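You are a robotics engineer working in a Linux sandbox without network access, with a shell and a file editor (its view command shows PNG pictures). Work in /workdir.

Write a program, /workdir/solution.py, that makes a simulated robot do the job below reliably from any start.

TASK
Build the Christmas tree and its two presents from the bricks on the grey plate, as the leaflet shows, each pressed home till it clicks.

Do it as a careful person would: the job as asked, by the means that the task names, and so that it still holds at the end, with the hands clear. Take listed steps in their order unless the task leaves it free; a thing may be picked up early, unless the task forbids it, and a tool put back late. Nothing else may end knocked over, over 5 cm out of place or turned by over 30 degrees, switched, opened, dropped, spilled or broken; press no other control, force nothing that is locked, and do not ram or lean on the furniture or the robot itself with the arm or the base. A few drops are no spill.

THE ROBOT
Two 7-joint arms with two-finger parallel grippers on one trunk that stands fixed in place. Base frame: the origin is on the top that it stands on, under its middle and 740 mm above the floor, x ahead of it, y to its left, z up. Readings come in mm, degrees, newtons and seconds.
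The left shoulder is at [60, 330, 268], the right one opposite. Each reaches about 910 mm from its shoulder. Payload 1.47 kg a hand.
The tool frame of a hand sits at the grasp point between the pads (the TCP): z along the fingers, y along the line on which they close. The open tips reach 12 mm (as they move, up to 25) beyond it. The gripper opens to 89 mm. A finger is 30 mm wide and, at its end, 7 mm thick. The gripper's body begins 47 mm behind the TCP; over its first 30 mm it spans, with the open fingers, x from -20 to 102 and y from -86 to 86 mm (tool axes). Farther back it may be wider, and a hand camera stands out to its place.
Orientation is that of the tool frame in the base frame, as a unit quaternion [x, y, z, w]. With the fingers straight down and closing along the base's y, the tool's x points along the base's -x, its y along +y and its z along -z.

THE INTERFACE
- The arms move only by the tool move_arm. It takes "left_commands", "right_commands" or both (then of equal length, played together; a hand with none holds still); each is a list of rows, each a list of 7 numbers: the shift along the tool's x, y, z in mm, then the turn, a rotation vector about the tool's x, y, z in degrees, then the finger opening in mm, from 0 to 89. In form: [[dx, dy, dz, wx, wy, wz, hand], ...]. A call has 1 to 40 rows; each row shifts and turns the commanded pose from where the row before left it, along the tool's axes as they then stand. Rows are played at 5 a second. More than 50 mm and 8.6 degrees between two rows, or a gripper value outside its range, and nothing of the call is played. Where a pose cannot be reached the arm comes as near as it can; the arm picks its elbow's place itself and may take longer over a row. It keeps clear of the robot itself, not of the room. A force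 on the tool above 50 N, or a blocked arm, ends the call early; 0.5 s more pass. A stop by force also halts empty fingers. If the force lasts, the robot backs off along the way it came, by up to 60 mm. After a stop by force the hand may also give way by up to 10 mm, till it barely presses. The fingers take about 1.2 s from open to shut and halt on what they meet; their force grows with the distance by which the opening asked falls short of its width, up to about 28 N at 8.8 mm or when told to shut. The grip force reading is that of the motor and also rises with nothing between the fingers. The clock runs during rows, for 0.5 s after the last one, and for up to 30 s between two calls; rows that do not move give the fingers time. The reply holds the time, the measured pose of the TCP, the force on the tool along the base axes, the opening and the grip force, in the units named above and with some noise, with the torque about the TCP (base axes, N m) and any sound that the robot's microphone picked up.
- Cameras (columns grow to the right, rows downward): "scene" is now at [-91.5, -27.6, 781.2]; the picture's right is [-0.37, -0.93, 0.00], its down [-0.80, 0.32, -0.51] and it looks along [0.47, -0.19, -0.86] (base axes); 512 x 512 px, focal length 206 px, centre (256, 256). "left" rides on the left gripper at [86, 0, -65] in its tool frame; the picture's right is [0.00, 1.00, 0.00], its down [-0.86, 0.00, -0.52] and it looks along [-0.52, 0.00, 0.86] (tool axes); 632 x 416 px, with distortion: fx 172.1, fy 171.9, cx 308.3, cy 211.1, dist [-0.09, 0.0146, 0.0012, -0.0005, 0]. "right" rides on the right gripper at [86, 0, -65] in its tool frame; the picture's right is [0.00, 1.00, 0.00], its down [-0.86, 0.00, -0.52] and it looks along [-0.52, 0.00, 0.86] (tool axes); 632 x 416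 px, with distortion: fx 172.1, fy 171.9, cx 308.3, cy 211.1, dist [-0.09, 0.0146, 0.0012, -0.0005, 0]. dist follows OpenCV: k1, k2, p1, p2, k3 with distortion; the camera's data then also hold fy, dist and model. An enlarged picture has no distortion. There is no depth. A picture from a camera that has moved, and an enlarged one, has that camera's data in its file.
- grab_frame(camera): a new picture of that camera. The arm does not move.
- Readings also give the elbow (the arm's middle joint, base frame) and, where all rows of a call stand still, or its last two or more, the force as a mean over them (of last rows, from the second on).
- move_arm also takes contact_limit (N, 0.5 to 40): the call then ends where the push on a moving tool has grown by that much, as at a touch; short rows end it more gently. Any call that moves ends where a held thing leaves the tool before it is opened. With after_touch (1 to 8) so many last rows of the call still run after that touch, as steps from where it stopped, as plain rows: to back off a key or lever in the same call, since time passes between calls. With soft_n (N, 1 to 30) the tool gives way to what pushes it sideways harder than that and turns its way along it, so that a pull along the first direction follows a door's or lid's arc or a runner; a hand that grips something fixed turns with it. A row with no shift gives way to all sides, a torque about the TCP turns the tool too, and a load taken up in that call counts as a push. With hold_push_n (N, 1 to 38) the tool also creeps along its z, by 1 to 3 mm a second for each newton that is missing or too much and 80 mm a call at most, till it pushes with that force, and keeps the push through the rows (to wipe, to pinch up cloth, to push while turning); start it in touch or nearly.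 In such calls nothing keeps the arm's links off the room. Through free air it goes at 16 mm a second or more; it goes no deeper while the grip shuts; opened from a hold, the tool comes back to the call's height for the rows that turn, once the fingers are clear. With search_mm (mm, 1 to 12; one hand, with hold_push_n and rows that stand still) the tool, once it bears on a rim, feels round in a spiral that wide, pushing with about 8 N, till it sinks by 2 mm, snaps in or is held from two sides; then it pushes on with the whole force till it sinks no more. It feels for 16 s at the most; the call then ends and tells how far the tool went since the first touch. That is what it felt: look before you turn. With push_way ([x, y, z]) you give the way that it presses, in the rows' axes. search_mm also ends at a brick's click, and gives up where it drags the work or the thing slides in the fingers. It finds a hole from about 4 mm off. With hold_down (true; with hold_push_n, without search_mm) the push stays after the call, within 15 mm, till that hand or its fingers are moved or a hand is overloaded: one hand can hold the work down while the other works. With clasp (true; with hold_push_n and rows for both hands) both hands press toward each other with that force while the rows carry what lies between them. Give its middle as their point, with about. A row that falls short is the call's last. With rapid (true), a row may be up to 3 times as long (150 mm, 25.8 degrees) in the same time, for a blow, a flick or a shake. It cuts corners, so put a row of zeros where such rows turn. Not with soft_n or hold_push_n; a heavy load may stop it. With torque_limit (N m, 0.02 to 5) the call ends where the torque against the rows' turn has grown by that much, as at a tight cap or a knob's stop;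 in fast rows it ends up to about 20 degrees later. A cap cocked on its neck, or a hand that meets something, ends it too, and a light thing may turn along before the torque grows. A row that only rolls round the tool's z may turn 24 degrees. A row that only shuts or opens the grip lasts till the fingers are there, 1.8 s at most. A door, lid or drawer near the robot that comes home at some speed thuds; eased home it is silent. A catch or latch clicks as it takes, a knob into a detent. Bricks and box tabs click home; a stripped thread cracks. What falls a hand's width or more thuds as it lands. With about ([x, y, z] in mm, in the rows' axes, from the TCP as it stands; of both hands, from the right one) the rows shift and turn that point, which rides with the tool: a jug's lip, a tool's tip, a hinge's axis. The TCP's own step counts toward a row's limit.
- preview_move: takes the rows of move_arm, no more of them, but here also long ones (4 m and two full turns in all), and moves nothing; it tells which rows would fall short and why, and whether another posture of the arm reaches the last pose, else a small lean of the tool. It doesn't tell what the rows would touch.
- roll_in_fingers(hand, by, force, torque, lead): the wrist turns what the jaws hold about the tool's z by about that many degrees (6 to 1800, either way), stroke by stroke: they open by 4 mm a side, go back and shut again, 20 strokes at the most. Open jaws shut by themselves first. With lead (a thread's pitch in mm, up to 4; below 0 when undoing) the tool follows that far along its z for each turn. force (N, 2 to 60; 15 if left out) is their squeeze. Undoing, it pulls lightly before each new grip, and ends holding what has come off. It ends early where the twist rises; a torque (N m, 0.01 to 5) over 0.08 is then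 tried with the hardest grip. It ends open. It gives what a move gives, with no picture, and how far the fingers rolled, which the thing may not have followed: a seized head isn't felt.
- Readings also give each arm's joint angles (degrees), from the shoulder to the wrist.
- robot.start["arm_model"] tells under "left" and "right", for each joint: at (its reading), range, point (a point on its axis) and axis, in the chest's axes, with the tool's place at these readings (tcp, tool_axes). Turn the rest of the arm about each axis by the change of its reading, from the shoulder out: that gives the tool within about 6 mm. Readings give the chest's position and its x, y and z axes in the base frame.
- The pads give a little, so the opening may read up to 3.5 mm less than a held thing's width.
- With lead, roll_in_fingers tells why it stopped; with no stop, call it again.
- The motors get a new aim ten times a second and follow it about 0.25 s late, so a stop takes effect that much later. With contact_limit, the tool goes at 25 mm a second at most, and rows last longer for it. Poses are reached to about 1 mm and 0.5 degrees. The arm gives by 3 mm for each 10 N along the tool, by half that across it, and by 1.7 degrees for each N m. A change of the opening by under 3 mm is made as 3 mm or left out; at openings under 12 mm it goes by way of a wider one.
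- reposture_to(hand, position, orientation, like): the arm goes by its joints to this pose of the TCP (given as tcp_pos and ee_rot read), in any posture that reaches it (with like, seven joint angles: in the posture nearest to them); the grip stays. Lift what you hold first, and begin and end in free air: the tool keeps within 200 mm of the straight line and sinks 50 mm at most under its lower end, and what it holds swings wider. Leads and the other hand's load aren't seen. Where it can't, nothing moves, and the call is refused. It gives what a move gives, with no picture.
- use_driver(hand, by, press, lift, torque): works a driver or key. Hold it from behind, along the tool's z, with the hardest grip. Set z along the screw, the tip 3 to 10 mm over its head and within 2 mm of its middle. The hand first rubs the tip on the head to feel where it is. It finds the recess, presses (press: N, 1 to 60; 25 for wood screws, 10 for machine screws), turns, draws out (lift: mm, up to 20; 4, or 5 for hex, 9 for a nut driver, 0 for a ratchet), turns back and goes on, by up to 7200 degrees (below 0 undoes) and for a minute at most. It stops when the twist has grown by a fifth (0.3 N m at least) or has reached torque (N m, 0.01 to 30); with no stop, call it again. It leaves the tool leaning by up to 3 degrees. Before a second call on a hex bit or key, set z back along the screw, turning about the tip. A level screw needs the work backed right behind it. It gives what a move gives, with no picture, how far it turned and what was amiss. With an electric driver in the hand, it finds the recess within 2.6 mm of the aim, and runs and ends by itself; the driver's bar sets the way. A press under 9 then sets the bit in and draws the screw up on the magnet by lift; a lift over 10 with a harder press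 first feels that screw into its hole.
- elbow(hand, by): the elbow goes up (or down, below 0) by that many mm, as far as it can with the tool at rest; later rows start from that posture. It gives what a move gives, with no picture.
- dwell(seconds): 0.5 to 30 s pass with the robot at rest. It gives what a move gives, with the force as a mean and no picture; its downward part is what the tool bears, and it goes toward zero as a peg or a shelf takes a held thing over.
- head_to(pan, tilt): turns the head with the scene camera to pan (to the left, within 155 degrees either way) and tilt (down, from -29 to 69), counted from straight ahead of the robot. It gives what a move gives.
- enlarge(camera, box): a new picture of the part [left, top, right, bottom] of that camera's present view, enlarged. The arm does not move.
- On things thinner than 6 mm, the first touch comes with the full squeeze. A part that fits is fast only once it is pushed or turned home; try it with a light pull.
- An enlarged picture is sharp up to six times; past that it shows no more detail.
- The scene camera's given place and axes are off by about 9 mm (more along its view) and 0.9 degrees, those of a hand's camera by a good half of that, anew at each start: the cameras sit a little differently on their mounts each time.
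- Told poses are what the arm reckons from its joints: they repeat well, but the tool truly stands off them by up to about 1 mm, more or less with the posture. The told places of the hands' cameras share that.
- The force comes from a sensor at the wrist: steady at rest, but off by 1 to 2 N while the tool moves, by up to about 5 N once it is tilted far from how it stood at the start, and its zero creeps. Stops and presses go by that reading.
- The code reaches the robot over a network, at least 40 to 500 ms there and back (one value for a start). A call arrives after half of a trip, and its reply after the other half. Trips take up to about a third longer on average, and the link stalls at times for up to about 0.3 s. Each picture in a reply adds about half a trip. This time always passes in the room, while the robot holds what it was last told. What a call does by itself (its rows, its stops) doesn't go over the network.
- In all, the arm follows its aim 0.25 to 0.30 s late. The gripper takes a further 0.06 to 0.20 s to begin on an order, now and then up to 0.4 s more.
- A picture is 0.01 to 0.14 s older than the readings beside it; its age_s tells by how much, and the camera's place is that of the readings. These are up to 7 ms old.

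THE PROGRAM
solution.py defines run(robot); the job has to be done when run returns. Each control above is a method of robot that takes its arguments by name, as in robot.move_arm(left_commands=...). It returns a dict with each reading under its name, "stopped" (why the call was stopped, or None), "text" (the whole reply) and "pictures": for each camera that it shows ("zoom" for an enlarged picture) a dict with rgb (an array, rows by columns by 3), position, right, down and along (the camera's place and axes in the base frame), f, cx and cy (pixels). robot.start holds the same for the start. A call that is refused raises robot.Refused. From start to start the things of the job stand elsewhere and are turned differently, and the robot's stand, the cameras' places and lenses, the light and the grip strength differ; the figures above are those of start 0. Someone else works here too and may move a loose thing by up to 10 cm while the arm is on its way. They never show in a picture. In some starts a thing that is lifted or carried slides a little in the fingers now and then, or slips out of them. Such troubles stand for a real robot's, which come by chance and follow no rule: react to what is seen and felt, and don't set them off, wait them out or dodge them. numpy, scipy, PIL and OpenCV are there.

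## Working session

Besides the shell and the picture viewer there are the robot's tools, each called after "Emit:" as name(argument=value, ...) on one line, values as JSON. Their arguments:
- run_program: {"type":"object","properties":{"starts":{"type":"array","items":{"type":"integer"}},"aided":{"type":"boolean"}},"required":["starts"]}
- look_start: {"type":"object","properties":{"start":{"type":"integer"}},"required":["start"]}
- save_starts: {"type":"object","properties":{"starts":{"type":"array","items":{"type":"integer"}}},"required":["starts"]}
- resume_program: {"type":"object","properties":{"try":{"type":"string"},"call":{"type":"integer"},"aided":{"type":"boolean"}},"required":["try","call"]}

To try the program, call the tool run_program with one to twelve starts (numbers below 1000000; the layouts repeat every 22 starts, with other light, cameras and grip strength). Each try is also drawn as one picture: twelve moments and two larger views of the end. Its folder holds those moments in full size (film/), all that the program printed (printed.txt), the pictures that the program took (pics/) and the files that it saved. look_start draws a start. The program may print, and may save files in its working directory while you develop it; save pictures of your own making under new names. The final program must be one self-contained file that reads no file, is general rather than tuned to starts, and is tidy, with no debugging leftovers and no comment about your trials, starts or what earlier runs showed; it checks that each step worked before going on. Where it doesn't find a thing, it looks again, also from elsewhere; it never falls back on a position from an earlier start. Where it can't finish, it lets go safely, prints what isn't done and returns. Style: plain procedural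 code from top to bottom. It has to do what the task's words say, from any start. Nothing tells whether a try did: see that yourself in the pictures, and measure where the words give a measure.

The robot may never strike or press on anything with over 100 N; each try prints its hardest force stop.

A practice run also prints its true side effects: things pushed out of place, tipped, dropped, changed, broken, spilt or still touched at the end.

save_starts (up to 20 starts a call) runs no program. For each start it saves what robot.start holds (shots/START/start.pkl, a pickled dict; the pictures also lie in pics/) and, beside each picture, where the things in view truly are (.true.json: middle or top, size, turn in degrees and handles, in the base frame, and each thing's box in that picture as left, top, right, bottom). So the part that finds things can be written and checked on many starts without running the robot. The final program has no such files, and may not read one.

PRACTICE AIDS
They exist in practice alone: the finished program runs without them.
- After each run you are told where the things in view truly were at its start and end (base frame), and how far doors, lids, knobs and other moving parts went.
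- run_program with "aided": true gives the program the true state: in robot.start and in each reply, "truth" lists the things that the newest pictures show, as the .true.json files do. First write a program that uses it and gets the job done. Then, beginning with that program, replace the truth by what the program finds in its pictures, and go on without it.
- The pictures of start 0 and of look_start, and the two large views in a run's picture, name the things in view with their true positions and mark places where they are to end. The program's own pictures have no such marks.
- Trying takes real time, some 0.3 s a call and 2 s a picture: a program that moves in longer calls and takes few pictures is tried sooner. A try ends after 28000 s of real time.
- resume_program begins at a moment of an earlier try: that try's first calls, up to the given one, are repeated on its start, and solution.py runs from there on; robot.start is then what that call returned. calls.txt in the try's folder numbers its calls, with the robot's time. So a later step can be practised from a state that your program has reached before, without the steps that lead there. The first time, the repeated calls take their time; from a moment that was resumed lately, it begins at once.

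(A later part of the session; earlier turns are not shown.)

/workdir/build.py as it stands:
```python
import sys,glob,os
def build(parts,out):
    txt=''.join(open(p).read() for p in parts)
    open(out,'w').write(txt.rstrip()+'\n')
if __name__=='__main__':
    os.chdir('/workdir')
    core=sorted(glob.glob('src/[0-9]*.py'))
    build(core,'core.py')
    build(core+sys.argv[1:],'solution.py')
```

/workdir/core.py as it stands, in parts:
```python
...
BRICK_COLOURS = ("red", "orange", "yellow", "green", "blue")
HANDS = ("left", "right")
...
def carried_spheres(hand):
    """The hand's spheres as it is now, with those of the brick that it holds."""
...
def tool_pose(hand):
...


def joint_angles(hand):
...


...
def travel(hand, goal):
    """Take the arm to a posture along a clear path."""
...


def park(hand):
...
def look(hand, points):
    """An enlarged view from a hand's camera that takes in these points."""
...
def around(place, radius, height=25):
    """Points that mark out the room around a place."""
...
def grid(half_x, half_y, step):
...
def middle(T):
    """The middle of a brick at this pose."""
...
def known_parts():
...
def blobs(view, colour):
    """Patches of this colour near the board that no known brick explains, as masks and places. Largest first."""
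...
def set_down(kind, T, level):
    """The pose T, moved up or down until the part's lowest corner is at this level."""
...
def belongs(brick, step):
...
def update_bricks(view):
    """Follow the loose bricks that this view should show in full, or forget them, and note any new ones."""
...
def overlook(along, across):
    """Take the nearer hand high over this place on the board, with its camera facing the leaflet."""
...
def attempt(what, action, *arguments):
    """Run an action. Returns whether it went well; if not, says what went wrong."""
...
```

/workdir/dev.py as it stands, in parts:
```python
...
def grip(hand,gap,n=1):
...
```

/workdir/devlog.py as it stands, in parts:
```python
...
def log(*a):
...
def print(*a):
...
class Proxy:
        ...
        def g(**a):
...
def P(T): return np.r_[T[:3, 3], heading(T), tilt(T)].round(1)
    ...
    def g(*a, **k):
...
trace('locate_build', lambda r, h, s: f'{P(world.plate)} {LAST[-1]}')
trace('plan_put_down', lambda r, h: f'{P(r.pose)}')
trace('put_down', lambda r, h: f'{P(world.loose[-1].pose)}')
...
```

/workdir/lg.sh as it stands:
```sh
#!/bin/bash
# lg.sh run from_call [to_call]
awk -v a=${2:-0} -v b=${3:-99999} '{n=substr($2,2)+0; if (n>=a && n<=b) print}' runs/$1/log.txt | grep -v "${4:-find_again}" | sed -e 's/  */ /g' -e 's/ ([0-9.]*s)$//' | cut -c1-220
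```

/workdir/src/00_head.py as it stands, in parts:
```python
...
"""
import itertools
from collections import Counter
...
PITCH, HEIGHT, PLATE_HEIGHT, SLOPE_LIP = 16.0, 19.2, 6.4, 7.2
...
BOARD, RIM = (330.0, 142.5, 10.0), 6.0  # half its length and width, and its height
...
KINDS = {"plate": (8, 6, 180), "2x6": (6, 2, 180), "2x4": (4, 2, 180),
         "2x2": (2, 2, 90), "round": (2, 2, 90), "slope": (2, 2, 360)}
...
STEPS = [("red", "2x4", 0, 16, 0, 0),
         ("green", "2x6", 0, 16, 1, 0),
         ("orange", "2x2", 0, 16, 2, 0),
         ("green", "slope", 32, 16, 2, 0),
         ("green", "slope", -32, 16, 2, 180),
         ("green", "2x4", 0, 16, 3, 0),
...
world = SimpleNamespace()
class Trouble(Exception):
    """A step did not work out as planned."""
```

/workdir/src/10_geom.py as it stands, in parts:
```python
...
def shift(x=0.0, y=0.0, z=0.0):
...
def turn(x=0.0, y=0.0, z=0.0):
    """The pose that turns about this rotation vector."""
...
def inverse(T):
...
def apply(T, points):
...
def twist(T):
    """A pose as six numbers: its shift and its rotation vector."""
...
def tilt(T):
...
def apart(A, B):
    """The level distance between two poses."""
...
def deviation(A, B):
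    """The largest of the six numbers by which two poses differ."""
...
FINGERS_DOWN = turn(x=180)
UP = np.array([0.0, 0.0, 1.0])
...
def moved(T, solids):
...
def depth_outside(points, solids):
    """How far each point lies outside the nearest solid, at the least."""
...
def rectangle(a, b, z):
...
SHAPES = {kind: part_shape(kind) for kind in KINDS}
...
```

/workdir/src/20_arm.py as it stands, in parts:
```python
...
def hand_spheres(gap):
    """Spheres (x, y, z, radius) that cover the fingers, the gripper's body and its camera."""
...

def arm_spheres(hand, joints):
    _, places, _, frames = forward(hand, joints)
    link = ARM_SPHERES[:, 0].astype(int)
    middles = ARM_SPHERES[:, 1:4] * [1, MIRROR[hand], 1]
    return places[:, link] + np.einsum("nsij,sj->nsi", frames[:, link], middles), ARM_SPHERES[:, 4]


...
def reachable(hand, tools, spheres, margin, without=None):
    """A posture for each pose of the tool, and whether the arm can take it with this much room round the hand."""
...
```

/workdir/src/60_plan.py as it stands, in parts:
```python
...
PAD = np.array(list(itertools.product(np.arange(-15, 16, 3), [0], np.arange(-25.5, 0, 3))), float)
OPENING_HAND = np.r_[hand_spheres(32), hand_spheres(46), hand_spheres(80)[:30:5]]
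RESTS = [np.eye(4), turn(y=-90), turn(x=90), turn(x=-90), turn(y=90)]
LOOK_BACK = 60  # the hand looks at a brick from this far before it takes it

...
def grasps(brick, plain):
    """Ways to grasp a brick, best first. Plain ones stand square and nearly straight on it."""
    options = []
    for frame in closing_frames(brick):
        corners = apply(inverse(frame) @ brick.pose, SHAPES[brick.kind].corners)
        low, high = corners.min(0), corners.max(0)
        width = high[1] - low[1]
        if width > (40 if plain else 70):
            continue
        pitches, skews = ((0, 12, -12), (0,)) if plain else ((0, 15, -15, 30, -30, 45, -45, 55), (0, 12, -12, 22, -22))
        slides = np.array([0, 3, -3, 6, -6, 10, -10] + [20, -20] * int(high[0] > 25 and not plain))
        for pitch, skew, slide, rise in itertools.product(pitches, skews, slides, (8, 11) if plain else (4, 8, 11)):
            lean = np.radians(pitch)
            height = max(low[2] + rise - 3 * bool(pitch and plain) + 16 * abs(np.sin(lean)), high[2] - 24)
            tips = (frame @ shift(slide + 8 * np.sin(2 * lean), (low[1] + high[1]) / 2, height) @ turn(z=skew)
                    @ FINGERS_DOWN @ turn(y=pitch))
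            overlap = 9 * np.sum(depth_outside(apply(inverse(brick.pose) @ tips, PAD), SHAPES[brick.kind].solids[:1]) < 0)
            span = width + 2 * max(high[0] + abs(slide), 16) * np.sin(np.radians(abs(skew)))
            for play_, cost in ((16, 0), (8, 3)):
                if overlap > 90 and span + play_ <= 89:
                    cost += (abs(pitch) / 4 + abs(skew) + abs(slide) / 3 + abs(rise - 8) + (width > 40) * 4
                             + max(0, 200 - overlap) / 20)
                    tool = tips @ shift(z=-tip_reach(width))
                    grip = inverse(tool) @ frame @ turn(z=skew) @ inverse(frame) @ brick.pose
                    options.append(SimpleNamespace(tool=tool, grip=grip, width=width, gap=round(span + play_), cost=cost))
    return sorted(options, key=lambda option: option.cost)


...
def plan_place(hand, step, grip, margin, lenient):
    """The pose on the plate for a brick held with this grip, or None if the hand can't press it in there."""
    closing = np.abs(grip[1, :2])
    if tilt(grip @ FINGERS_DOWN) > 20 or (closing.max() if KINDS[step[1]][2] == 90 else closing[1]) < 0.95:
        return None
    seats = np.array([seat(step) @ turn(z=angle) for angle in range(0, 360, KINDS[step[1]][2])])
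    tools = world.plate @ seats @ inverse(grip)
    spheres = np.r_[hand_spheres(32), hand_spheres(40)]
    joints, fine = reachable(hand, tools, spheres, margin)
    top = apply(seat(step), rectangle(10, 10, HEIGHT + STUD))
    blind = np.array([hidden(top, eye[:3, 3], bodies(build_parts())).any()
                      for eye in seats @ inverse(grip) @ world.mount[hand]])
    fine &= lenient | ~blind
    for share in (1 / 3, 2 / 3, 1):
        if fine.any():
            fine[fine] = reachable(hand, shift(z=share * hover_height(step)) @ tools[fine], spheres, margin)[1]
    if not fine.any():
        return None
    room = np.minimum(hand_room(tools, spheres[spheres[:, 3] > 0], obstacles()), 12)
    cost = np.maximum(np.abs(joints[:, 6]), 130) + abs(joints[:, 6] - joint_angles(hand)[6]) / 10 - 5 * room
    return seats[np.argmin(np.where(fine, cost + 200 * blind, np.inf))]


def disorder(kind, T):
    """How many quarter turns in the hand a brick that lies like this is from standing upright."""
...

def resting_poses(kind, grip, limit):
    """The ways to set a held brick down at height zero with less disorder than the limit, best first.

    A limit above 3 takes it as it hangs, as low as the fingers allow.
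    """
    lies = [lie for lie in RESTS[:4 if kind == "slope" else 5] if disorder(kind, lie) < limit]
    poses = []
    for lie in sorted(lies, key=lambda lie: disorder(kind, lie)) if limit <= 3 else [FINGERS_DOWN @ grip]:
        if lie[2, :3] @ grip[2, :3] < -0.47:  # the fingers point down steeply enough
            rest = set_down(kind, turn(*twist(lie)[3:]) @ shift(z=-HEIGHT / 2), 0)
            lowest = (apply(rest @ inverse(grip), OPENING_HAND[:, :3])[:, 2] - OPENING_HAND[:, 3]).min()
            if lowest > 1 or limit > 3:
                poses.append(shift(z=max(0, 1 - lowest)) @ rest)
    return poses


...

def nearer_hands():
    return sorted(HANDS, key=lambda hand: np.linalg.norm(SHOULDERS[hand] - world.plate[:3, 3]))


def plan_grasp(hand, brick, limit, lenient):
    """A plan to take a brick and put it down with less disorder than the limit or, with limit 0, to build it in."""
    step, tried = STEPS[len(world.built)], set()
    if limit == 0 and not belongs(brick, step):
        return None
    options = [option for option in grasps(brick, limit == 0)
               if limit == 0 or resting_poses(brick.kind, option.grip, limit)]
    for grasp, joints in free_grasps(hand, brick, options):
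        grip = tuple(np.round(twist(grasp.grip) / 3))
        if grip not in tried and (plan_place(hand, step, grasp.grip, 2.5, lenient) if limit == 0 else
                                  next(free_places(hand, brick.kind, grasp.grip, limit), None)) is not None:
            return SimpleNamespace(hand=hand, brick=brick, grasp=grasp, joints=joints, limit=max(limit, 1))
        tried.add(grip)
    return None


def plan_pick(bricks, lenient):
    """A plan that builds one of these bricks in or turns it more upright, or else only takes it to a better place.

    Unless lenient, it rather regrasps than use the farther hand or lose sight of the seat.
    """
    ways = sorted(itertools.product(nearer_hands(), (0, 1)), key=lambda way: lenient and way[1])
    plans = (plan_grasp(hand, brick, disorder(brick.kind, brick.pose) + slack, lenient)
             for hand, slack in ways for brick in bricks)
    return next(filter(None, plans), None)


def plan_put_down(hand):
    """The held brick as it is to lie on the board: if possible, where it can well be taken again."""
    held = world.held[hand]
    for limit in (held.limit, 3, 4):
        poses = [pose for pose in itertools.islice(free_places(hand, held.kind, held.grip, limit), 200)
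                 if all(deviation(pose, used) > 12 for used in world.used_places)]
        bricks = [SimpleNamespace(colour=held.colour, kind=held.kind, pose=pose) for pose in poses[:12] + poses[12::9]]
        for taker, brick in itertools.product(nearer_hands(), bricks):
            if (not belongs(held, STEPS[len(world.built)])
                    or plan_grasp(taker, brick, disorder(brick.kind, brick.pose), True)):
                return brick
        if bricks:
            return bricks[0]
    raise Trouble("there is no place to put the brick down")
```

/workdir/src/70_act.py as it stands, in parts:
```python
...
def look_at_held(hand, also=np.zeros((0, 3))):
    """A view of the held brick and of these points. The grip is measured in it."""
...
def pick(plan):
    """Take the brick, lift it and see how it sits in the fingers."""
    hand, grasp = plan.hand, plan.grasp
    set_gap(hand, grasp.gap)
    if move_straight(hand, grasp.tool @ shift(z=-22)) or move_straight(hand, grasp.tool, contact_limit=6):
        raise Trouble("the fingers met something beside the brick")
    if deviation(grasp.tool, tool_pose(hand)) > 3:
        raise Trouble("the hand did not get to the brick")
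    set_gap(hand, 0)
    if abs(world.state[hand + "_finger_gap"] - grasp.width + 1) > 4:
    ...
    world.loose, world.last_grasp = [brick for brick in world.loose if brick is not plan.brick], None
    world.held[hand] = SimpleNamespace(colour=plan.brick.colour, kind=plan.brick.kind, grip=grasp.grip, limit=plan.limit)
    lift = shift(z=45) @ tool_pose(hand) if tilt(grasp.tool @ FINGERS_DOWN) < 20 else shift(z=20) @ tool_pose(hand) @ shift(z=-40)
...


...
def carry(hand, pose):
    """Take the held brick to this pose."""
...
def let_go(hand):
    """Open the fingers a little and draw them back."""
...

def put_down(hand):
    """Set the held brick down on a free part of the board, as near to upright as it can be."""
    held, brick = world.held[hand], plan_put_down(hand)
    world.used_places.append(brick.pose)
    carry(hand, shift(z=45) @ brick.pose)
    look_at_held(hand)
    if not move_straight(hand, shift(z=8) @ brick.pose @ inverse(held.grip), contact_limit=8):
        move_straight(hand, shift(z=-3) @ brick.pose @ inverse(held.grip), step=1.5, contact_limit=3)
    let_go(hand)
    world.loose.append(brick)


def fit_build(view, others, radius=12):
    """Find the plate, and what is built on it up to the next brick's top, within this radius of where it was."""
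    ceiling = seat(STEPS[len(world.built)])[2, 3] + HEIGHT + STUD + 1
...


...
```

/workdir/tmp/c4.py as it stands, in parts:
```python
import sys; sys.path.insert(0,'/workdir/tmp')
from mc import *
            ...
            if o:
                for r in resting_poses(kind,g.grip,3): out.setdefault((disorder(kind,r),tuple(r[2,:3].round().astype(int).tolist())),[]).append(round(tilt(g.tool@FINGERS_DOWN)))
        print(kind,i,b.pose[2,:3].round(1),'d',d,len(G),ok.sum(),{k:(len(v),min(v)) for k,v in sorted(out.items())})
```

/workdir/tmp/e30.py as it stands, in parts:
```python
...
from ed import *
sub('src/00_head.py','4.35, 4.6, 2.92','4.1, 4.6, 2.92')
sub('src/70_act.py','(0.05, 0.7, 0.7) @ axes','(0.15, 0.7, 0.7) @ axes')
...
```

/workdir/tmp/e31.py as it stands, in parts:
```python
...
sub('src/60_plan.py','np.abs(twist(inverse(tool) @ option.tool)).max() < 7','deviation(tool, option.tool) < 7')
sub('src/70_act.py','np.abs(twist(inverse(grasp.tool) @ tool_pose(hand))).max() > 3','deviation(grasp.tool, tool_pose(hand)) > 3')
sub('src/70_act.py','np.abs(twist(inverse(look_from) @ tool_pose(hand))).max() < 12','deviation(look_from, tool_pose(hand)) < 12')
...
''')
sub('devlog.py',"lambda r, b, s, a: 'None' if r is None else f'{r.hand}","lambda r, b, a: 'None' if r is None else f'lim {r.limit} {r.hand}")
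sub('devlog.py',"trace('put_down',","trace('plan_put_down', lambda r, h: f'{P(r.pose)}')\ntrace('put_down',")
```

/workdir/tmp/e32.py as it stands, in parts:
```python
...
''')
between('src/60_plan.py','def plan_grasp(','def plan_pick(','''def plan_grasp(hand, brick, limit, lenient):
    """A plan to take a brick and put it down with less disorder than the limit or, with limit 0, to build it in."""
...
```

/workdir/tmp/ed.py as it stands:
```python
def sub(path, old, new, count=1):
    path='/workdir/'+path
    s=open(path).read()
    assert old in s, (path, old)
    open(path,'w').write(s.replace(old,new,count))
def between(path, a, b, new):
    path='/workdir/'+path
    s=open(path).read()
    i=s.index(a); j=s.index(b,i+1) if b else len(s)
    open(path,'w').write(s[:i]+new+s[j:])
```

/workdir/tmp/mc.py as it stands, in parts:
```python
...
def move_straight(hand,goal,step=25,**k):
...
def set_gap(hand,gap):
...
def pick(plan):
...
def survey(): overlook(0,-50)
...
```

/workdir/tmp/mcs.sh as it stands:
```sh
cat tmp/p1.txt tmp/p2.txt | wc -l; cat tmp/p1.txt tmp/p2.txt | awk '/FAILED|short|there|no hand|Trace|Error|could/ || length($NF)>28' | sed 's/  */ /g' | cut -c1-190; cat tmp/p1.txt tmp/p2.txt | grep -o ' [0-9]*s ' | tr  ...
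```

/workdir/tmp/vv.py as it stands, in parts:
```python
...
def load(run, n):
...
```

```bash
cd /workdir && cat > tmp/e33.py <<'EOF'
import sys; sys.path.insert(0,'/workdir/tmp')
from ed import *
between('src/60_plan.py','def resting_poses(','def nearer_hands(','''def resting_poses(kind, grip, spheres, limit):
    """The ways to set a held brick down at height zero with less disorder than the limit, best first.

    Each is the pose in which it is let go and the pose into which it settles: an upright brick may be let go
    leaning on an edge. A limit above 3 takes it as it hangs, as low as the fingers allow.
    """
    ways = [(FINGERS_DOWN @ turn(*twist(grip)[3:]), np.eye(4))] if limit > 3 else RESTS[kind]
    poses = []
    for lie, lean in ways:
        if disorder(kind, lie) < limit and (lie @ lean)[2, :3] @ grip[2, :3] < -0.47:  # the hand is steep enough
            settled = set_down(kind, lie @ shift(z=-HEIGHT / 2), 0)
            lowest = (apply(settled @ lean @ inverse(grip), spheres[:, :3])[:, 2] - spheres[:, 3]).min()
            if lowest > 1 or limit > 3:
                poses.append((shift(z=max(0, 1 - lowest)) @ settled @ lean, settled))
    return poses


def free_places(hand, kind, grip, width, limit):
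    """Such pairs of poses at free places on the board that this hand can reach, best first."""
    spots = apply(world.board, grid(BOARD[0] - 50, BOARD[1] - 45, 22) + BOARD[2] * UP)
    blocks = np.concatenate([moved(T, SHAPES[part].block) for part, T in known_parts()])
    room = depth_outside(spots + 4 * UP, blocks) - np.linalg.norm(SHAPES[kind].half)
    cost = (np.linalg.norm(spots - tool_pose(hand)[:3, 3], axis=1) / 4 - 4 * np.minimum(room, 35)
            + np.linalg.norm(spots - world.plate[:3, 3], axis=1) + 1000 * (room < 8))
    spots = spots[np.argsort(cost)[:max(1, np.sum(room >= 8))]]
    places = np.array([shift(*spot) for spot in np.r_[spots[:10], spots[10:110:4]]])
    places = (places[:, None] @ [turn(z=angle) for angle in range(0, 360, 30)]).reshape(-1, 4, 4)
    spheres = opening_spheres(width)
    for released, settled in resting_poses(kind, grip, spheres, limit):
        tools = places @ released @ inverse(grip)
        joints, fine = reachable(hand, tools, spheres, 0.9)
        for away in (shift(z=45) @ tools, tools @ shift(z=-LOOK_BACK)):
            fine[fine] = reachable(hand, away[fine], spheres, 8)[1]
        cost = (np.arange(len(places)) // 12 + np.abs(joints - joint_angles(hand)).max(1) / 20
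                + np.abs(joints[:, 6]) / 40)
        for place in places[fine][np.argsort(cost[fine])]:
            yield place @ released, place @ settled


''')
sub('src/60_plan.py','''def resting_poses(''','''def rests(kind):
    """The lies in which a brick can be put down, with the leans about a lower edge from which it settles into them."""
    a, b = SHAPES[kind].half
    leans = [shift(*edge) @ turn(*np.cross(UP, edge) * angle / length) @ shift(*-edge)
             for angle in (0, 18, 36) for edge, length in zip(np.array([(a, 0, 0), (-a, 0, 0), (0, b, 0), (0, -b, 0)]),
                                                              (a, a, b, b)) if angle * length < 600][3:]
    sides = [turn(y=-90), turn(x=90), turn(x=-90)] + [turn(y=90)] * (kind != "slope")
    return [(np.eye(4), lean) for lean in leans] + [(lie, np.eye(4)) for lie in
                                                    sorted(sides, key=lambda lie: disorder(kind, lie))]


RESTS = {kind: rests(kind) for kind in KINDS}


def resting_poses(''')
sub('src/60_plan.py','''OPENING_HAND = np.r_[hand_spheres(32), hand_spheres(46), hand_spheres(80)[:30:5]]
RESTS = [np.eye(4), turn(y=-90), turn(x=90), turn(x=-90), turn(y=90)]
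''','')
sub('src/20_arm.py','''def arm_spheres(''','''@functools.cache
def opening_spheres(width):
    """The hand's spheres while it lets go of something this wide."""
    return np.r_[hand_spheres(width), hand_spheres(min(width + 10, 89))]


def arm_spheres(''')
sub('src/00_head.py','import itertools','import functools\nimport itertools')
sub('src/60_plan.py','spheres = np.r_[hand_spheres(32), hand_spheres(40)]','spheres = opening_spheres(32)')
sub('src/60_plan.py','width = high[1] - low[1]','width = round(high[1] - low[1], 1)')
sub('src/60_plan.py','resting_poses(brick.kind, option.grip, limit)]','resting_poses(brick.kind, option.grip, opening_spheres(option.width), limit)]')
sub('src/60_plan.py','free_places(hand, brick.kind, grasp.grip, limit)','free_places(hand, brick.kind, grasp.grip, grasp.width, limit)')
between('src/60_plan.py','def plan_put_down(',None,'''def plan_put_down(hand):
    """Where to let go of the held brick, and the brick as it then lies: if possible, well to be taken again."""
    held = world.held[hand]
    for limit in (held.limit, 3, 4):
        places = itertools.islice(free_places(hand, held.kind, held.grip, held.width, limit), 200)
        options = [(released, SimpleNamespace(colour=held.colour, kind=held.kind, pose=settled))
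                   for released, settled in places if all(deviation(settled, T) > 12 for T in world.used_places)]
        for taker, (released, brick) in itertools.product(nearer_hands(), options[:6] + options[6::17]):
            if (not belongs(held, STEPS[len(world.built)])
                    or plan_grasp(taker, brick, disorder(brick.kind, brick.pose), True)):
                return released, brick
        if options:
            return options[0]
    raise Trouble("there is no place to put the brick down")
''')
between('src/70_act.py','def put_down(','def fit_build(','''def put_down(hand):
    """Set the held brick down on a free part of the board, as near to upright as it can be."""
    held = world.held[hand]
    pose, brick = plan_put_down(hand)
    world.used_places.append(brick.pose)
    carry(hand, shift(z=45) @ pose)
    look_at_held(hand)
    if not move_straight(hand, shift(z=8) @ pose @ inverse(held.grip), contact_limit=8):
        move_straight(hand, shift(z=-3) @ pose @ inverse(held.grip), step=1.5, contact_limit=3)
    let_go(hand)
    world.loose.append(brick)


''')
sub('src/70_act.py','grip=grasp.grip, limit=plan.limit)','limit=plan.limit,\n                                       grip=grasp.grip, width=grasp.width)')
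sub('devlog.py',"lambda r, h: f'{P(r.pose)}')","lambda r, h: f'{P(r[0])} {P(r[1].pose)}')")
sub('tmp/c4.py','for r in resting_poses(kind,g.grip,3): out.setdefault((disorder(kind,r),tuple(r[2,:3].round().astype(int).tolist())),[])','for r0,r in resting_poses(kind,g.grip,opening_spheres(g.width),max(d,1))[:1]: out.setdefault((disorder(kind,r),round(tilt(inverse(r)@r0)),tuple(r[2,:3].round().astype(int).tolist())),[])')
EOF
python3 tmp/e33.py && python3 build.py devlog.py; export OMP_NUM_THREADS=1 OPENBLAS_NUM_THREADS=1; python3 tmp/c4.py | grep -v " d 0"
```

```text
2x2 1 [ 0.  0. -1.] d 3 6704 2191 {(1, 0, (-1, 0, 0)): (83, 30), (1, 0, (0, -1, 0)): (85, 30), (1, 0, (0, 1, 0)): (86, 30), (1, 0, (1, 0, 0)): (66, 30)}
2x2 2 [0. 1. 0.] d 1 6720 2198 {(0, 0, (0, 0, 1)): (9, 55), (0, 18, (0, 0, 1)): (157, 15), (0, 36, (0, 0, 1)): (250, 0)}
round 1 [ 0.  0. -1.] d 3 6600 2157 {(1, 0, (-1, 0, 0)): (66, 30), (1, 0, (0, -1, 0)): (73, 30), (1, 0, (0, 1, 0)): (75, 30), (1, 0, (1, 0, 0)): (65, 30)}
round 2 [0. 1. 0.] d 1 3356 1116 {(0, 0, (0, 0, 1)): (5, 55), (0, 18, (0, 0, 1)): (161, 15), (0, 36, (0, 0, 1)): (256, 0)}
round 3 [0.7 0.7 0. ] d 1 3356 1115 {(0, 0, (0, 0, 1)): (8, 55), (0, 18, (0, 0, 1)): (32, 45), (0, 36, (0, 0, 1)): (41, 30)}
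slope 1 [ 0.  0. -1.] d 3 3326 1078 {(1, 0, (1, 0, 0)): (65, 30)}
slope 2 [0. 1. 0.] d 2 3326 1063 {(0, 36, (0, 0, 1)): (5, 15), (1, 0, (1, 0, 0)): (76, 30)}
slope 3 [ 0. -1.  0.] d 2 3326 1065 {(0, 36, (0, 0, 1)): (5, 15), (1, 0, (1, 0, 0)): (65, 30)}
slope 4 [1. 0. 0.] d 1 6660 2182 {(0, 0, (0, 0, 1)): (3, 55), (0, 18, (0, 0, 1)): (149, 15), (0, 36, (0, 0, 1)): (241, 0)}
slope 5 [-0.6  0.  -0.8] d 3 2856 915 {(0, 36, (0, 0, 1)): (3, 45)}
2x4 1 [ 0.  0. -1.] d 3 6616 2141 {(1, 0, (-1, 0, 0)): (314, 30), (1, 0, (0, -1, 0)): (44, 30), (1, 0, (0, 1, 0)): (39, 30), (1, 0, (1, 0, 0)): (274, 30)}
2x4 2 [0. 1. 0.] d 1 6816 2196 {(0, 0, (0, 0, 1)): (7, 55), (0, 18, (0, 0, 1)): (118, 15), (0, 36, (0, 0, 1)): (201, 0)}
2x4 3 [-1.  0.  0.] d 1 6720 2240 {(0, 0, (0, 0, 1)): (12, 55), (0, 18, (0, 0, 1)): (324, 15)}
2x6 1 [ 0.  0. -1.] d 3 3744 1196 {(1, 0, (-1, 0, 0)): (339, 30), (1, 0, (1, 0, 0)): (275, 30)}
2x6 2 [0. 1. 0.] d 2 4128 1328 {(0, 36, (0, 0, 1)): (13, 0), (1, 0, (-1, 0, 0)): (364, 30), (1, 0, (1, 0, 0)): (294, 30)}
2x6 3 [-1.  0.  0.] d 1 6720 2240 {(0, 0, (0, 0, 1)): (12, 55)}
```

```bash
cd /workdir && cat > tmp/e34.py <<'EOF'
import sys; sys.path.insert(0,'/workdir/tmp')
from ed import *
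sub('src/60_plan.py','''        if disorder(kind, lie) < limit and (lie @ lean)[2, :3] @ grip[2, :3] < -0.47:  # the hand is steep enough
''','''        _, closing, pointing = grip[:3, :3] @ (lie @ lean)[2, :3]  # how steeply the tool's axes then rise
        if disorder(kind, lie) < limit and pointing < -0.47 and abs(closing) < 0.25:
''')
between('src/60_plan.py','def rests(','RESTS =','''def rests(kind):
    """The lies in which a brick can be put down, with the leans about a lower edge from which it settles into them."""
    a, b = SHAPES[kind].half
    edges = np.array([(a, 0, 0), (-a, 0, 0), (0, b, 0), (0, -b, 0)])
    leans = [shift(*edge) @ turn(*np.cross(UP, np.sign(edge)) * angle) @ shift(*-edge)
             for angle in (18, 36) for edge in edges if angle * abs(edge.sum()) < 900]
    sides = [turn(y=-90), turn(x=90), turn(x=-90)] + [turn(y=90)] * (kind != "slope")
    sides.sort(key=lambda lie: disorder(kind, lie))
    return [(np.eye(4), lean) for lean in [np.eye(4)] + leans] + [(lie, np.eye(4)) for lie in sides]


''')
EOF
python3 tmp/e34.py && python3 build.py devlog.py; export OMP_NUM_THREADS=1 OPENBLAS_NUM_THREADS=1; (timeout 560 python3 tmp/mc.py drop 0 150 > tmp/p1.txt 2>&1 & timeout 560 python3 tmp/mc.py drop 150 300 > tmp/p2.txt 2>&1; wait); bash tmp/mcs.sh; tail -qn1 tmp/p1.txt tmp/p2.txt
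```

```text
225
170 L 17 step 9 round [433. -77. 26.] [0.7 0.7 0. ] [-49. 129.] 10s FAILED no hand can take it,no hand can take it,no hand can take it,no hand can take it,no hand can take it
3 8 15
115 L 13 step 8 2x2 [680. 198.  20.] [0. 0. 1.] [-82.  86.] 0s ok l0>1
258 L 11 step 4 slope [ 316. -102.   26.] [1. 0. 0.] [-166.  104.] 3s ok r1>1,r0>1
```

```bash
cd /workdir && cat > tmp/e35.py <<'EOF'
import sys; sys.path.insert(0,'/workdir/tmp')
from ed import *
sub('src/60_plan.py','''    ways = sorted(itertools.product(nearer_hands(), (0, 1)), key=lambda way: lenient and way[1])
''','''    ways = sorted(itertools.product(nearer_hands(), (0, 1, 4)), key=lambda way: way[1] if lenient else way[1] > 1)
''')
EOF
python3 tmp/e35.py; cat > toss.py <<'EOF'
# ---- development only: toss bricks so that they lie anyhow
def toss(hand, rng):
    held = world.held[hand]
    for _ in range(200):
        spot = apply(world.board, [rng.uniform(-260, 260), rng.uniform(-80, 70), rng.uniform(70, 150)])
        tool = shift(*spot) @ turn(z=rng.uniform(0, 360)) @ FINGERS_DOWN @ turn(y=rng.uniform(-75, 75)) @ turn(x=rng.uniform(-65, 65))
        if tilt(tool @ FINGERS_DOWN) < 50: continue
        q, fine = reachable(hand, tool, carried_spheres(hand), 25)
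        if fine[0] and abs(q[0, 4]) < 100:
            travel(hand, q[0]); break
    set_gap(hand, 70); world.held[hand] = None
    log('TOSSED', held.colour, held.kind, tool_pose(hand)[:3, 3])
EOF
cat > toss_all.py <<'EOF'
def toss_all():
    rng = np.random.default_rng(int(abs(world.leaflet[0, 3]) * 100))
    hand = nearer_hands()[0]
    todo = [(b.colour, b.kind, b.pose) for b in world.loose]
    def one(colour, kind, T):
        for look_ in (1, 0):
            bs = [b for b in world.loose if b.colour == colour and apart(b.pose, T) < 15]
            if not bs: return
            plan = plan_grasp(hand, bs[0], 1, True)
            if not plan: return
            if look_:
                set_gap(hand, plan.grasp.gap); travel(hand, plan.joints)
                update_bricks(look(hand, around(middle(bs[0].pose), SHAPES[kind].half[0] + 50)))
        if deviation(plan.grasp.tool @ shift(z=-LOOK_BACK), tool_pose(hand)) > 12: travel(hand, plan.joints)
        pick(plan); toss(hand, rng)
    for i, t in enumerate(todo):
        if not attempt('toss', one, *t): attempt('back', back_off)
        h = overlook(0, -50)
        if i % 3 == 2:
            global missing_bricks
            survey_once()
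    for h in HANDS: park(h)
    world.state = world.robot.move_arm(left_commands=[[0,0,0,0,0,0,89]], right_commands=[[0,0,0,0,0,0,89]])
    log('TOSSING OVER')
def survey_once():
    world.loose = []
    hand = overlook(0, -50)
    for end in (-1, 1):
        view = look(hand, apply(world.board @ shift(end * 250), rectangle(300, 260, 10)))
        for colour in BRICK_COLOURS:
            for blob in blobs(view, colour):
                if any(np.linalg.norm(blob.place - still.place) < 20 for still in blobs(view, colour)):
                    update_bricks(look(hand, around(blob.place, 70)))
_set_out = set_out
def set_out():
    _set_out(); toss_all(); survey()
    for b in list(world.loose):
        hand = nearer_hands()[0]
        plan = plan_pick([b], False) if tilt(b.pose) > 45 else None
        if plan and plan.hand == hand:
            set_gap(hand, plan.grasp.gap)
            if attempt('go', travel, hand, plan.joints):
                look(hand, around(middle(b.pose), SHAPES[b.kind].half[0] + 50)); log('CLOSE', b.colour, b.kind, P(b.pose))
    raise Trouble('enough')
EOF
python3 build.py devlog.py toss.py toss_all.py && python3 -c "import solution"
```

```text
(no output)
```

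Emit:
run_program(starts=[40,37,16,5], aided=true)

```text
start 40: the program ran to its end; ended at 563 s after 277 calls; force stops 0; side effects: none; picture: runs/028_start40/film.png
truly, at the start (base frame, mm): grey base plate middle [482.0, -206.0, 15.0], turned 0.0 degrees; red two-by-four brick middle [156.0, -128.0, 22.0], turned 94.0 degrees; green two-by-six brick middle [688.0, -326.0, 22.0], turned -10.0 degrees; orange two-by-two brick middle [315.0, -325.0, 22.0], turned -102.0 degrees; green two-by-two sloped brick middle [328.0, -213.0, 22.0], turned -64.0 degrees; green two-by-two sloped brick middle [265.0, -133.0, 22.0], turned -178.0 degrees; green two-by-four brick middle [699.0, -202.0, 22.0], turned -2.0 degrees; green two-by-two sloped brick middle [615.0, -198.0, 22.0], turned -3.0 degrees; green two-by-two sloped brick middle [613.0, -131.0, 22.0], turned -178.0 degrees; green two-by-two brick middle [131.0, -231.0, 17.0], turned -52.0 degrees; yellow round brick middle [190.0, -275.0, 22.0], turned 73.0 degrees; blue two-by-two brick middle [773.0, -278.0, 22.0], turned -158.0 degrees; red two-by-two brick middle [270.0, -236.0, 22.0], turned -79.0 degrees; brick tree leaflet middle [538.0, 107.0, 133.0], turned 7.0 degrees; brick board middle [480.0, -205.0, 5.0], turned 0.0 degrees
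truly, at the end (base frame, mm): grey base plate middle [482.0, -206.0, 15.0], turned 0.0 degrees; red two-by-four brick middle [314.0, -165.0, 22.0], turned -176.0 degrees; green two-by-six brick middle [117.0, -182.0, 16.0], turned 62.0 degrees; orange two-by-two brick middle [720.0, -208.0, 26.0], turned 3.0 degrees; green two-by-two sloped brick middle [270.0, -302.0, 16.0], turned -125.0 degrees; green two-by-two sloped brick middle [576.0, -101.0, 16.0], turned 57.0 degrees; green two-by-four brick middle [544.0, -204.0, 32.0], turned -140.0 degrees; green two-by-two sloped brick middle [755.0, -181.0, 26.0], turned -169.0 degrees; green two-by-two sloped brick middle [360.0, -182.0, 26.0], turned 57.0 degrees; green two-by-two brick middle [732.0, -271.0, 22.0], turned -132.0 degrees; blue two-by-two brick middle [289.0, -132.0, 26.0], turned 164.0 degrees; red two-by-two brick middle [266.0, -223.0, 26.0], turned -18.0 degrees; brick board middle [480.0, -205.0, 5.0], turned 0.0 degrees; brick tree leaflet middle [538.0, 107.0, 133.0], turned 7.0 degrees
Trouble with finding the things: enough.
Nothing is built.

start 37: the program ran to its end; ended at 592 s after 253 calls; force stops 0; side effects: none; picture: runs/028_start37/film.png
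truly, at the start (base frame, mm): grey base plate middle [518.0, 206.0, 15.0], turned 180.0 degrees; red two-by-four brick middle [864.0, 151.0, 17.0], turned 93.0 degrees; green two-by-six brick middle [351.0, 271.0, 22.0], turned -179.0 degrees; orange two-by-two brick middle [667.0, 135.0, 22.0], turned -4.0 degrees; green two-by-two sloped brick middle [662.0, 281.0, 22.0], turned -68.0 degrees; green two-by-two sloped brick middle [723.0, 169.0, 22.0], turned 174.0 degrees; green two-by-four brick middle [300.0, 202.0, 22.0], turned 178.0 degrees; green two-by-two sloped brick middle [385.0, 198.0, 22.0], turned 177.0 degrees; green two-by-two sloped brick middle [387.0, 131.0, 22.0], turned 2.0 degrees; green two-by-two brick middle [897.0, 253.0, 12.0], turned 40.0 degrees; yellow round brick middle [768.0, 245.0, 22.0], turned -23.0 degrees; blue two-by-two brick middle [319.0, 358.0, 19.0], turned 13.0 degrees; red two-by-two brick middle [620.0, 214.0, 22.0], turned 150.0 degrees; brick tree leaflet middle [558.0, -104.0, 133.0], turned -171.0 degrees; brick board middle [520.0, 205.0, 5.0], turned -180.0 degrees
truly, at the end (base frame, mm): grey base plate middle [518.0, 206.0, 15.0], turned 180.0 degrees; red two-by-four brick middle [486.0, 265.0, 29.0], turned -74.0 degrees; green two-by-six brick middle [356.0, 146.0, 26.0], turned -92.0 degrees; orange two-by-two brick middle [300.0, 237.0, 26.0], turned -88.0 degrees; green two-by-two sloped brick middle [491.0, 340.0, 26.0], turned 176.0 degrees; green two-by-two sloped brick middle [436.0, 258.0, 22.0], turned 11.0 degrees; green two-by-four brick middle [595.0, 214.0, 29.0], turned 12.0 degrees; green two-by-two sloped brick middle [385.0, 198.0, 22.0], turned 178.0 degrees; green two-by-two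 sloped brick middle [419.0, 164.0, 16.0], turned 76.0 degrees; green two-by-two brick middle [975.0, 302.0, 12.0], turned 35.0 degrees; yellow round brick middle [386.0, 236.0, 26.0], turned 162.0 degrees; blue two-by-two brick middle [299.0, 185.0, 27.0], turned 43.0 degrees; red two-by-two brick middle [313.0, 154.0, 26.0], turned 128.0 degrees; brick board middle [520.0, 205.0, 5.0], turned -180.0 degrees
Trouble with toss: the fingers did not close on the brick.
Trouble with finding the things: enough.
Nothing is built.

start 16: the program ran to its end; ended at 618 s after 288 calls; force stops 0; side effects: none; picture: runs/028_start16/film.png
truly, at the start (base frame, mm): grey base plate middle [506.0, 82.0, 15.0], turned 90.0 degrees; red two-by-four brick middle [514.0, -237.0, 22.0], turned -91.0 degrees; green two-by-six brick middle [634.0, 261.0, 22.0], turned 103.0 degrees; orange two-by-two brick middle [461.0, -105.0, 22.0], turned -30.0 degrees; green two-by-two sloped brick middle [548.0, -22.0, 22.0], turned -16.0 degrees; green two-by-two sloped brick middle [625.0, -147.0, 22.0], turned 55.0 degrees; green two-by-four brick middle [660.0, 364.0, 19.0], turned -142.0 degrees; green two-by-two sloped brick middle [498.0, 215.0, 22.0], turned 87.0 degrees; green two-by-two sloped brick middle [431.0, 213.0, 22.0], turned -88.0 degrees; green two-by-two brick middle [619.0, -282.0, 12.0], turned -146.0 degrees; yellow round brick middle [453.0, -225.0, 22.0], turned 27.0 degrees; blue two-by-two brick middle [460.0, 371.0, 22.0], turned -109.0 degrees; red two-by-two brick middle [527.0, -124.0, 22.0], turned -103.0 degrees; brick tree leaflet middle [194.0, -17.0, 133.0], turned 99.0 degrees; brick board middle [505.0, 80.0, 5.0],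 turned 90.0 degrees
truly, at the end (base frame, mm): grey base plate middle [506.0, 82.0, 15.0], turned 90.0 degrees; red two-by-four brick middle [490.0, 163.0, 28.0], turned 114.0 degrees; green two-by-six brick middle [558.0, -133.0, 22.0], turned -143.0 degrees; orange two-by-two brick middle [274.0, 270.0, 16.0], turned 125.0 degrees; green two-by-two sloped brick middle [524.0, 171.0, 24.0], turned 56.0 degrees; green two-by-two sloped brick middle [632.0, -158.0, 22.0], turned 71.0 degrees; green two-by-four brick middle [524.0, -46.0, 22.0], turned -57.0 degrees; green two-by-two sloped brick middle [485.0, 206.0, 26.0], turned -67.0 degrees; green two-by-two sloped brick middle [421.0, 200.0, 26.0], turned -54.0 degrees; green two-by-two brick middle [619.0, -282.0, 12.0], turned -146.0 degrees; yellow round brick middle [440.0, 84.0, 26.0], turned -92.0 degrees; blue two-by-two brick middle [593.0, 191.0, 22.0], turned -120.0 degrees; red two-by-two brick middle [597.0, 269.0, 22.0], turned -78.0 degrees; brick board middle [505.0, 80.0, 5.0], turned 90.0 degrees; brick tree leaflet middle [183.0, -30.0, 133.0], turned 101.0 degrees
Trouble with toss: the fingers did not close on the brick.
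Trouble with toss: it found no way there; nothing moved.
Trouble with finding the things: enough.
Nothing is built.

start 5: the program ran to its end; ended at 678 s after 264 calls; force stops 0; side effects: none; picture: runs/028_start5/film.png
truly, at the start (base frame, mm): grey base plate middle [482.0, -206.0, 15.0], turned 0.0 degrees; red two-by-four brick middle [209.0, -309.0, 22.0], turned -96.0 degrees; green two-by-six brick middle [692.0, -364.0, 18.0], turned 169.0 degrees; orange two-by-two brick middle [306.0, -134.0, 22.0], turned 178.0 degrees; green two-by-two sloped brick middle [383.0, -276.0, 22.0], turned -157.0 degrees; green two-by-two sloped brick middle [243.0, -124.0, 22.0], turned -29.0 degrees; green two-by-four brick middle [699.0, -202.0, 22.0], turned -2.0 degrees; green two-by-two sloped brick middle [615.0, -198.0, 22.0], turned -3.0 degrees; green two-by-two sloped brick middle [613.0, -131.0, 22.0], turned -178.0 degrees; green two-by-two brick middle [130.0, -64.0, 12.0], turned -87.0 degrees; yellow round brick middle [112.0, -167.0, 12.0], turned 88.0 degrees; blue two-by-two brick middle [670.0, -296.0, 22.0], turned -71.0 degrees; red two-by-two brick middle [280.0, -252.0, 22.0], turned 63.0 degrees; brick tree leaflet middle [472.0, 98.0, 133.0], turned -11.0 degrees; brick board middle [480.0, -205.0, 5.0], turned 0.0 degrees
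truly, at the end (base frame, mm): grey base plate middle [482.0, -206.0, 15.0], turned 0.0 degrees; red two-by-four brick middle [222.0, -282.0, 22.0], turned -96.0 degrees; green two-by-six brick middle [273.0, -198.0, 27.0], turned 7.0 degrees; orange two-by-two brick middle [498.0, -190.0, 32.0], turned -42.0 degrees; green two-by-two sloped brick middle [369.0, -205.0, 22.0], turned -150.0 degrees; green two-by-two sloped brick middle [272.0, -276.0, 22.0], turned -166.0 degrees; green two-by-four brick middle [564.0, -337.0, 22.0], turned -75.0 degrees; green two-by-two sloped brick middle [228.0, -227.0, 16.0], turned -104.0 degrees; green two-by-two sloped brick middle [551.0, -179.0, 33.0], turned 10.0 degrees; green two-by-two brick middle [55.0, -188.0, 12.0], turned -52.0 degrees; yellow round brick middle [248.0, -316.0, 26.0], turned 89.0 degrees; blue two-by-two brick middle [567.0, -278.0, 26.0], turned -50.0 degrees; red two-by-two brick middle [363.0, -271.0, 22.0], turned 14.0 degrees; brick board middle [480.0, -205.0, 5.0], turned 0.0 degrees; brick tree leaflet middle [472.0, 98.0, 133.0], turned -11.0 degrees
Trouble with toss: the fingers met something beside the brick.
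Trouble with toss: it found no way there; nothing moved.
Trouble with finding the things: enough.
Nothing is built.
```

```bash
cd /workdir; cat > tmp/c5.py <<'EOF'
import sys,glob; sys.path.insert(0,'/workdir/tmp')
from vv import *
np.set_printoptions(precision=1, suppress=True, linewidth=220)
run=sys.argv[1]; last=None
for f in sorted(glob.glob(f'runs/{run}/v*.pkl')):
    d=pickle.load(open(f,'rb'))
    for t in d['truth'] or []:
        if sys.argv[2] in t['name'] and (t['centre'],t['yaw'])!=last:
            last=(t['centre'],t['yaw']); print(f[-8:-4],last,t['tilt'])
EOF
python3 tmp/c5.py 028_start16 leaflet; python3 tmp/c5.py 028_start40 yellow; grep -h "TOSSING OVER" runs/028_*/log.txt; for r in 40 37 16 5; do n=$(grep "TOSSING OVER" runs/028_start$r/log.txt | awk '{print substr($2,2)}'); L="$L 028_start$r $(awk -v n=$n '$3=="find_again" && $4=="board" && substr($2,2)+0>n {print substr($2,2); exit}' runs/028_start$r/log.txt)"; done; echo $L; python3 tmp/vv.py $L
```

```text
0007 ([194.0, -17.0, 133.0], 99.0) 0
0214 ([183.0, -30.0, 133.0], 101.0) 0
0007 ([190.0, -275.0, 22.0], 73.0) 0
0102 ([208.0, -281.0, 77.0], 73.0) 0
0109 ([171.0, -303.0, 26.0], 141.0) 90
 487.7 #224 TOSSING OVER
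 496.8 #219 TOSSING OVER
 457.1 #231 TOSSING OVER
 571.1 #236 TOSSING OVER
028_start40 233 028_start37 221 028_start16 226 028_start5 238
```

View /workdir/tmp/a.png

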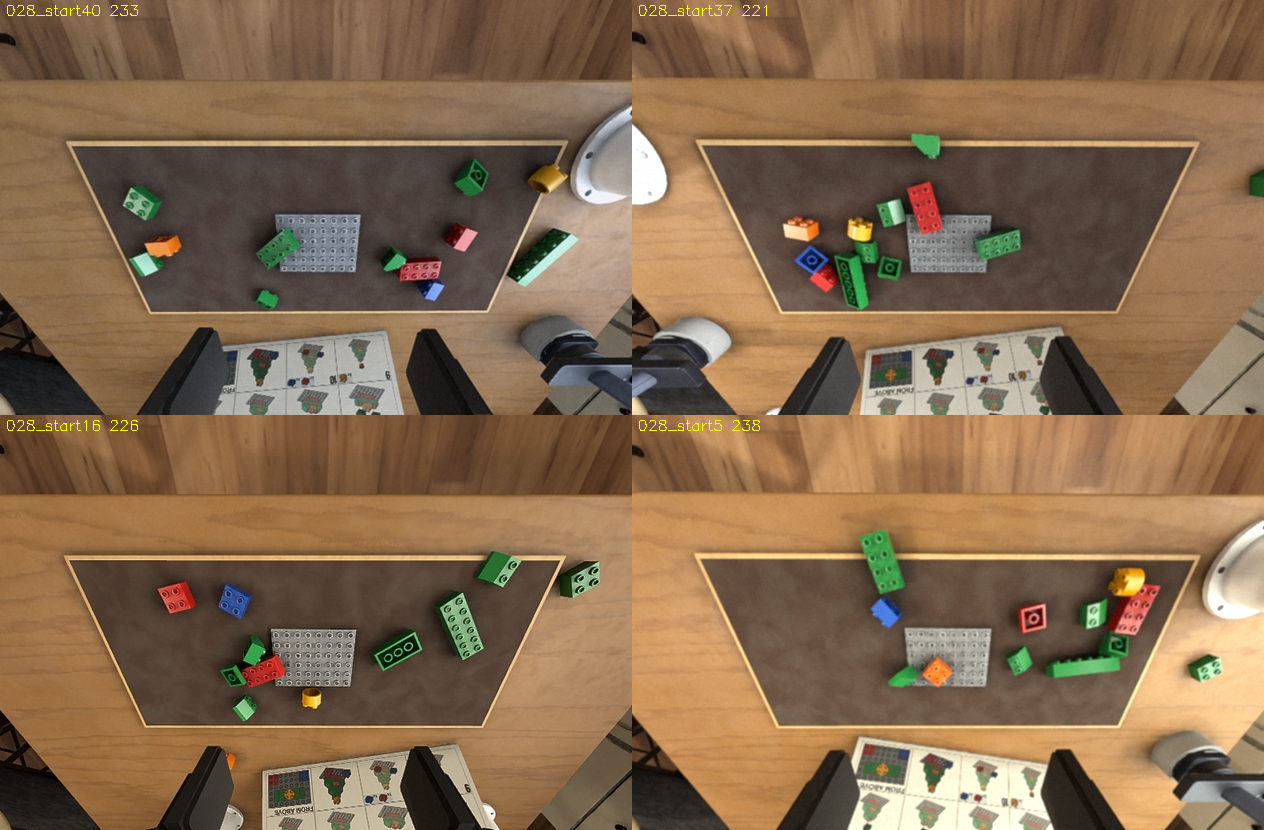

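```bash
cd /workdir && ./lg.sh 028_start16 195 216 'find_again\|search_build\|identify' | cut -c1-170; sed -n '203,214p' runs/028_start16/calls.txt | tr '\n' ';'; echo; grep -H CLOSE runs/028_*/log.txt | sed 's/  */ /g; s/runs.//; s/.log.txt//' | cut -c1-100
```

```text
 422.2 #203 look_at_held [ -0.73 -0.02 34.21 -0.48 0.4 -90.01] 0.87 gap 31.5
 422.2 #204 PRINT Trouble with toss: it found no way there; nothing moved.
 422.2 #204 plan_put_down [591.9 190.7 10. 60. 0. ] [591.9 190.7 10. 60. 0. ]
 424.5 #206 look_at_held [ -0.67 -0.03 34.12 -0.5 0.33 -89.98] 0.89 gap 31.5
 431.9 #210 put_down [591.9 190.7 10. 60. 0. ]
203 422.4 s enlarge;204 424.5 s reposture_to;205 424.7 s enlarge;206 427.0 s move_arm;207 429.6 s move_arm;208 430.9 s move_arm;209 431.9 s move_arm;210 433.7 s move_arm;211 435.4 s reposture_to;212 436.3 s reposture_to;213 436.5 s enlarge;214 436.9 s enlarge;
028_start16: 578.0 #272 CLOSE yellow round [449.4 84.9 24.4 -87.1 89. ]
028_start16: 589.1 #275 CLOSE green 2x2 [529. 181.6 29.4 -34.1 104.9]
028_start16: 595.7 #278 CLOSE orange 2x2 [261.1 263.3 16.9 127.1 90.8]
028_start16: 603.9 #280 CLOSE green 2x4 [ 523.5 -44.4 32.6 -116.7 179. ]
028_start16: 609.6 #284 CLOSE green slope [482.4 210.8 38.3 111. 154.5]
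028_start16: 618.1 #288 CLOSE green slope [413.8 211.4 26.3 117.3 89.6]
028_start37: 555.0 #235 CLOSE blue 2x2 [ 300.5 183.9 42.4 -113.4 158.1]
028_start37: 559.8 #238 CLOSE orange 2x2 [301.9 243.2 27.2 -11.1 90. ]
028_start37: 562.2 #240 CLOSE yellow round [390.2 243.5 30.5 -14.1 91. ]
028_start37: 570.5 #244 CLOSE red 2x2 [320.8 158. 28.2 -55.7 89.4]
028_start37: 582.9 #248 CLOSE green slope [ 421.7 171.3 27.7 -105. 139.4]
028_start37: 591.4 #253 CLOSE green slope [491.1 351.1 27.2 176.4 90. ]
028_start40: 517.6 #248 CLOSE red 2x2 [ 272.1 -223.3 25.9 -108.4 90.1]
028_start40: 525.2 #253 CLOSE green slope [ 369.3 -187.5 25.8 56.6 89.6]
028_start40: 533.5 #259 CLOSE blue 2x2 [ 295.7 -132.6 25.3 -106.7 89.7]
028_start40: 537.8 #262 CLOSE green 2x6 [ 122. -182.7 15.9 -118.4 89.9]
028_start40: 543.3 #265 CLOSE yellow round [ 174.9 -290.9 23.7 5.8 89.7]
028_start40: 546.4 #268 CLOSE green slope [ 263.8 -306.2 25.4 56.2 140.6]
028_start40: 553.5 #272 CLOSE green slope [ 579.4 -97.3 26.9 -124.9 139. ]
028_start40: 556.8 #274 CLOSE orange 2x2 [ 719.1 -221.9 25.5 -178.1 89.3]
028_start40: 563.2 #277 CLOSE green slope [ 758.8 -180.5 25.3 -154.2 86.4]
028_start5: 659.6 #253 CLOSE green slope [ 557.4 -187.5 29.7 -27.2 73.8]
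028_start5: 664.6 #256 CLOSE red 2x2 [ 362.8 -272.8 35.7 -48.8 179.7]
028_start5: 668.5 #258 CLOSE green slope [ 226.1 -236.3 26.8 76.5 140.7]
028_start5: 673.3 #261 CLOSE green 2x6 [ 273.6 -191.2 37.2 11.2 115.8]
028_start5: 678.0 #264 CLOSE blue 2x2 [ 555.9 -286.4 30.5 130.9 89.1]
```

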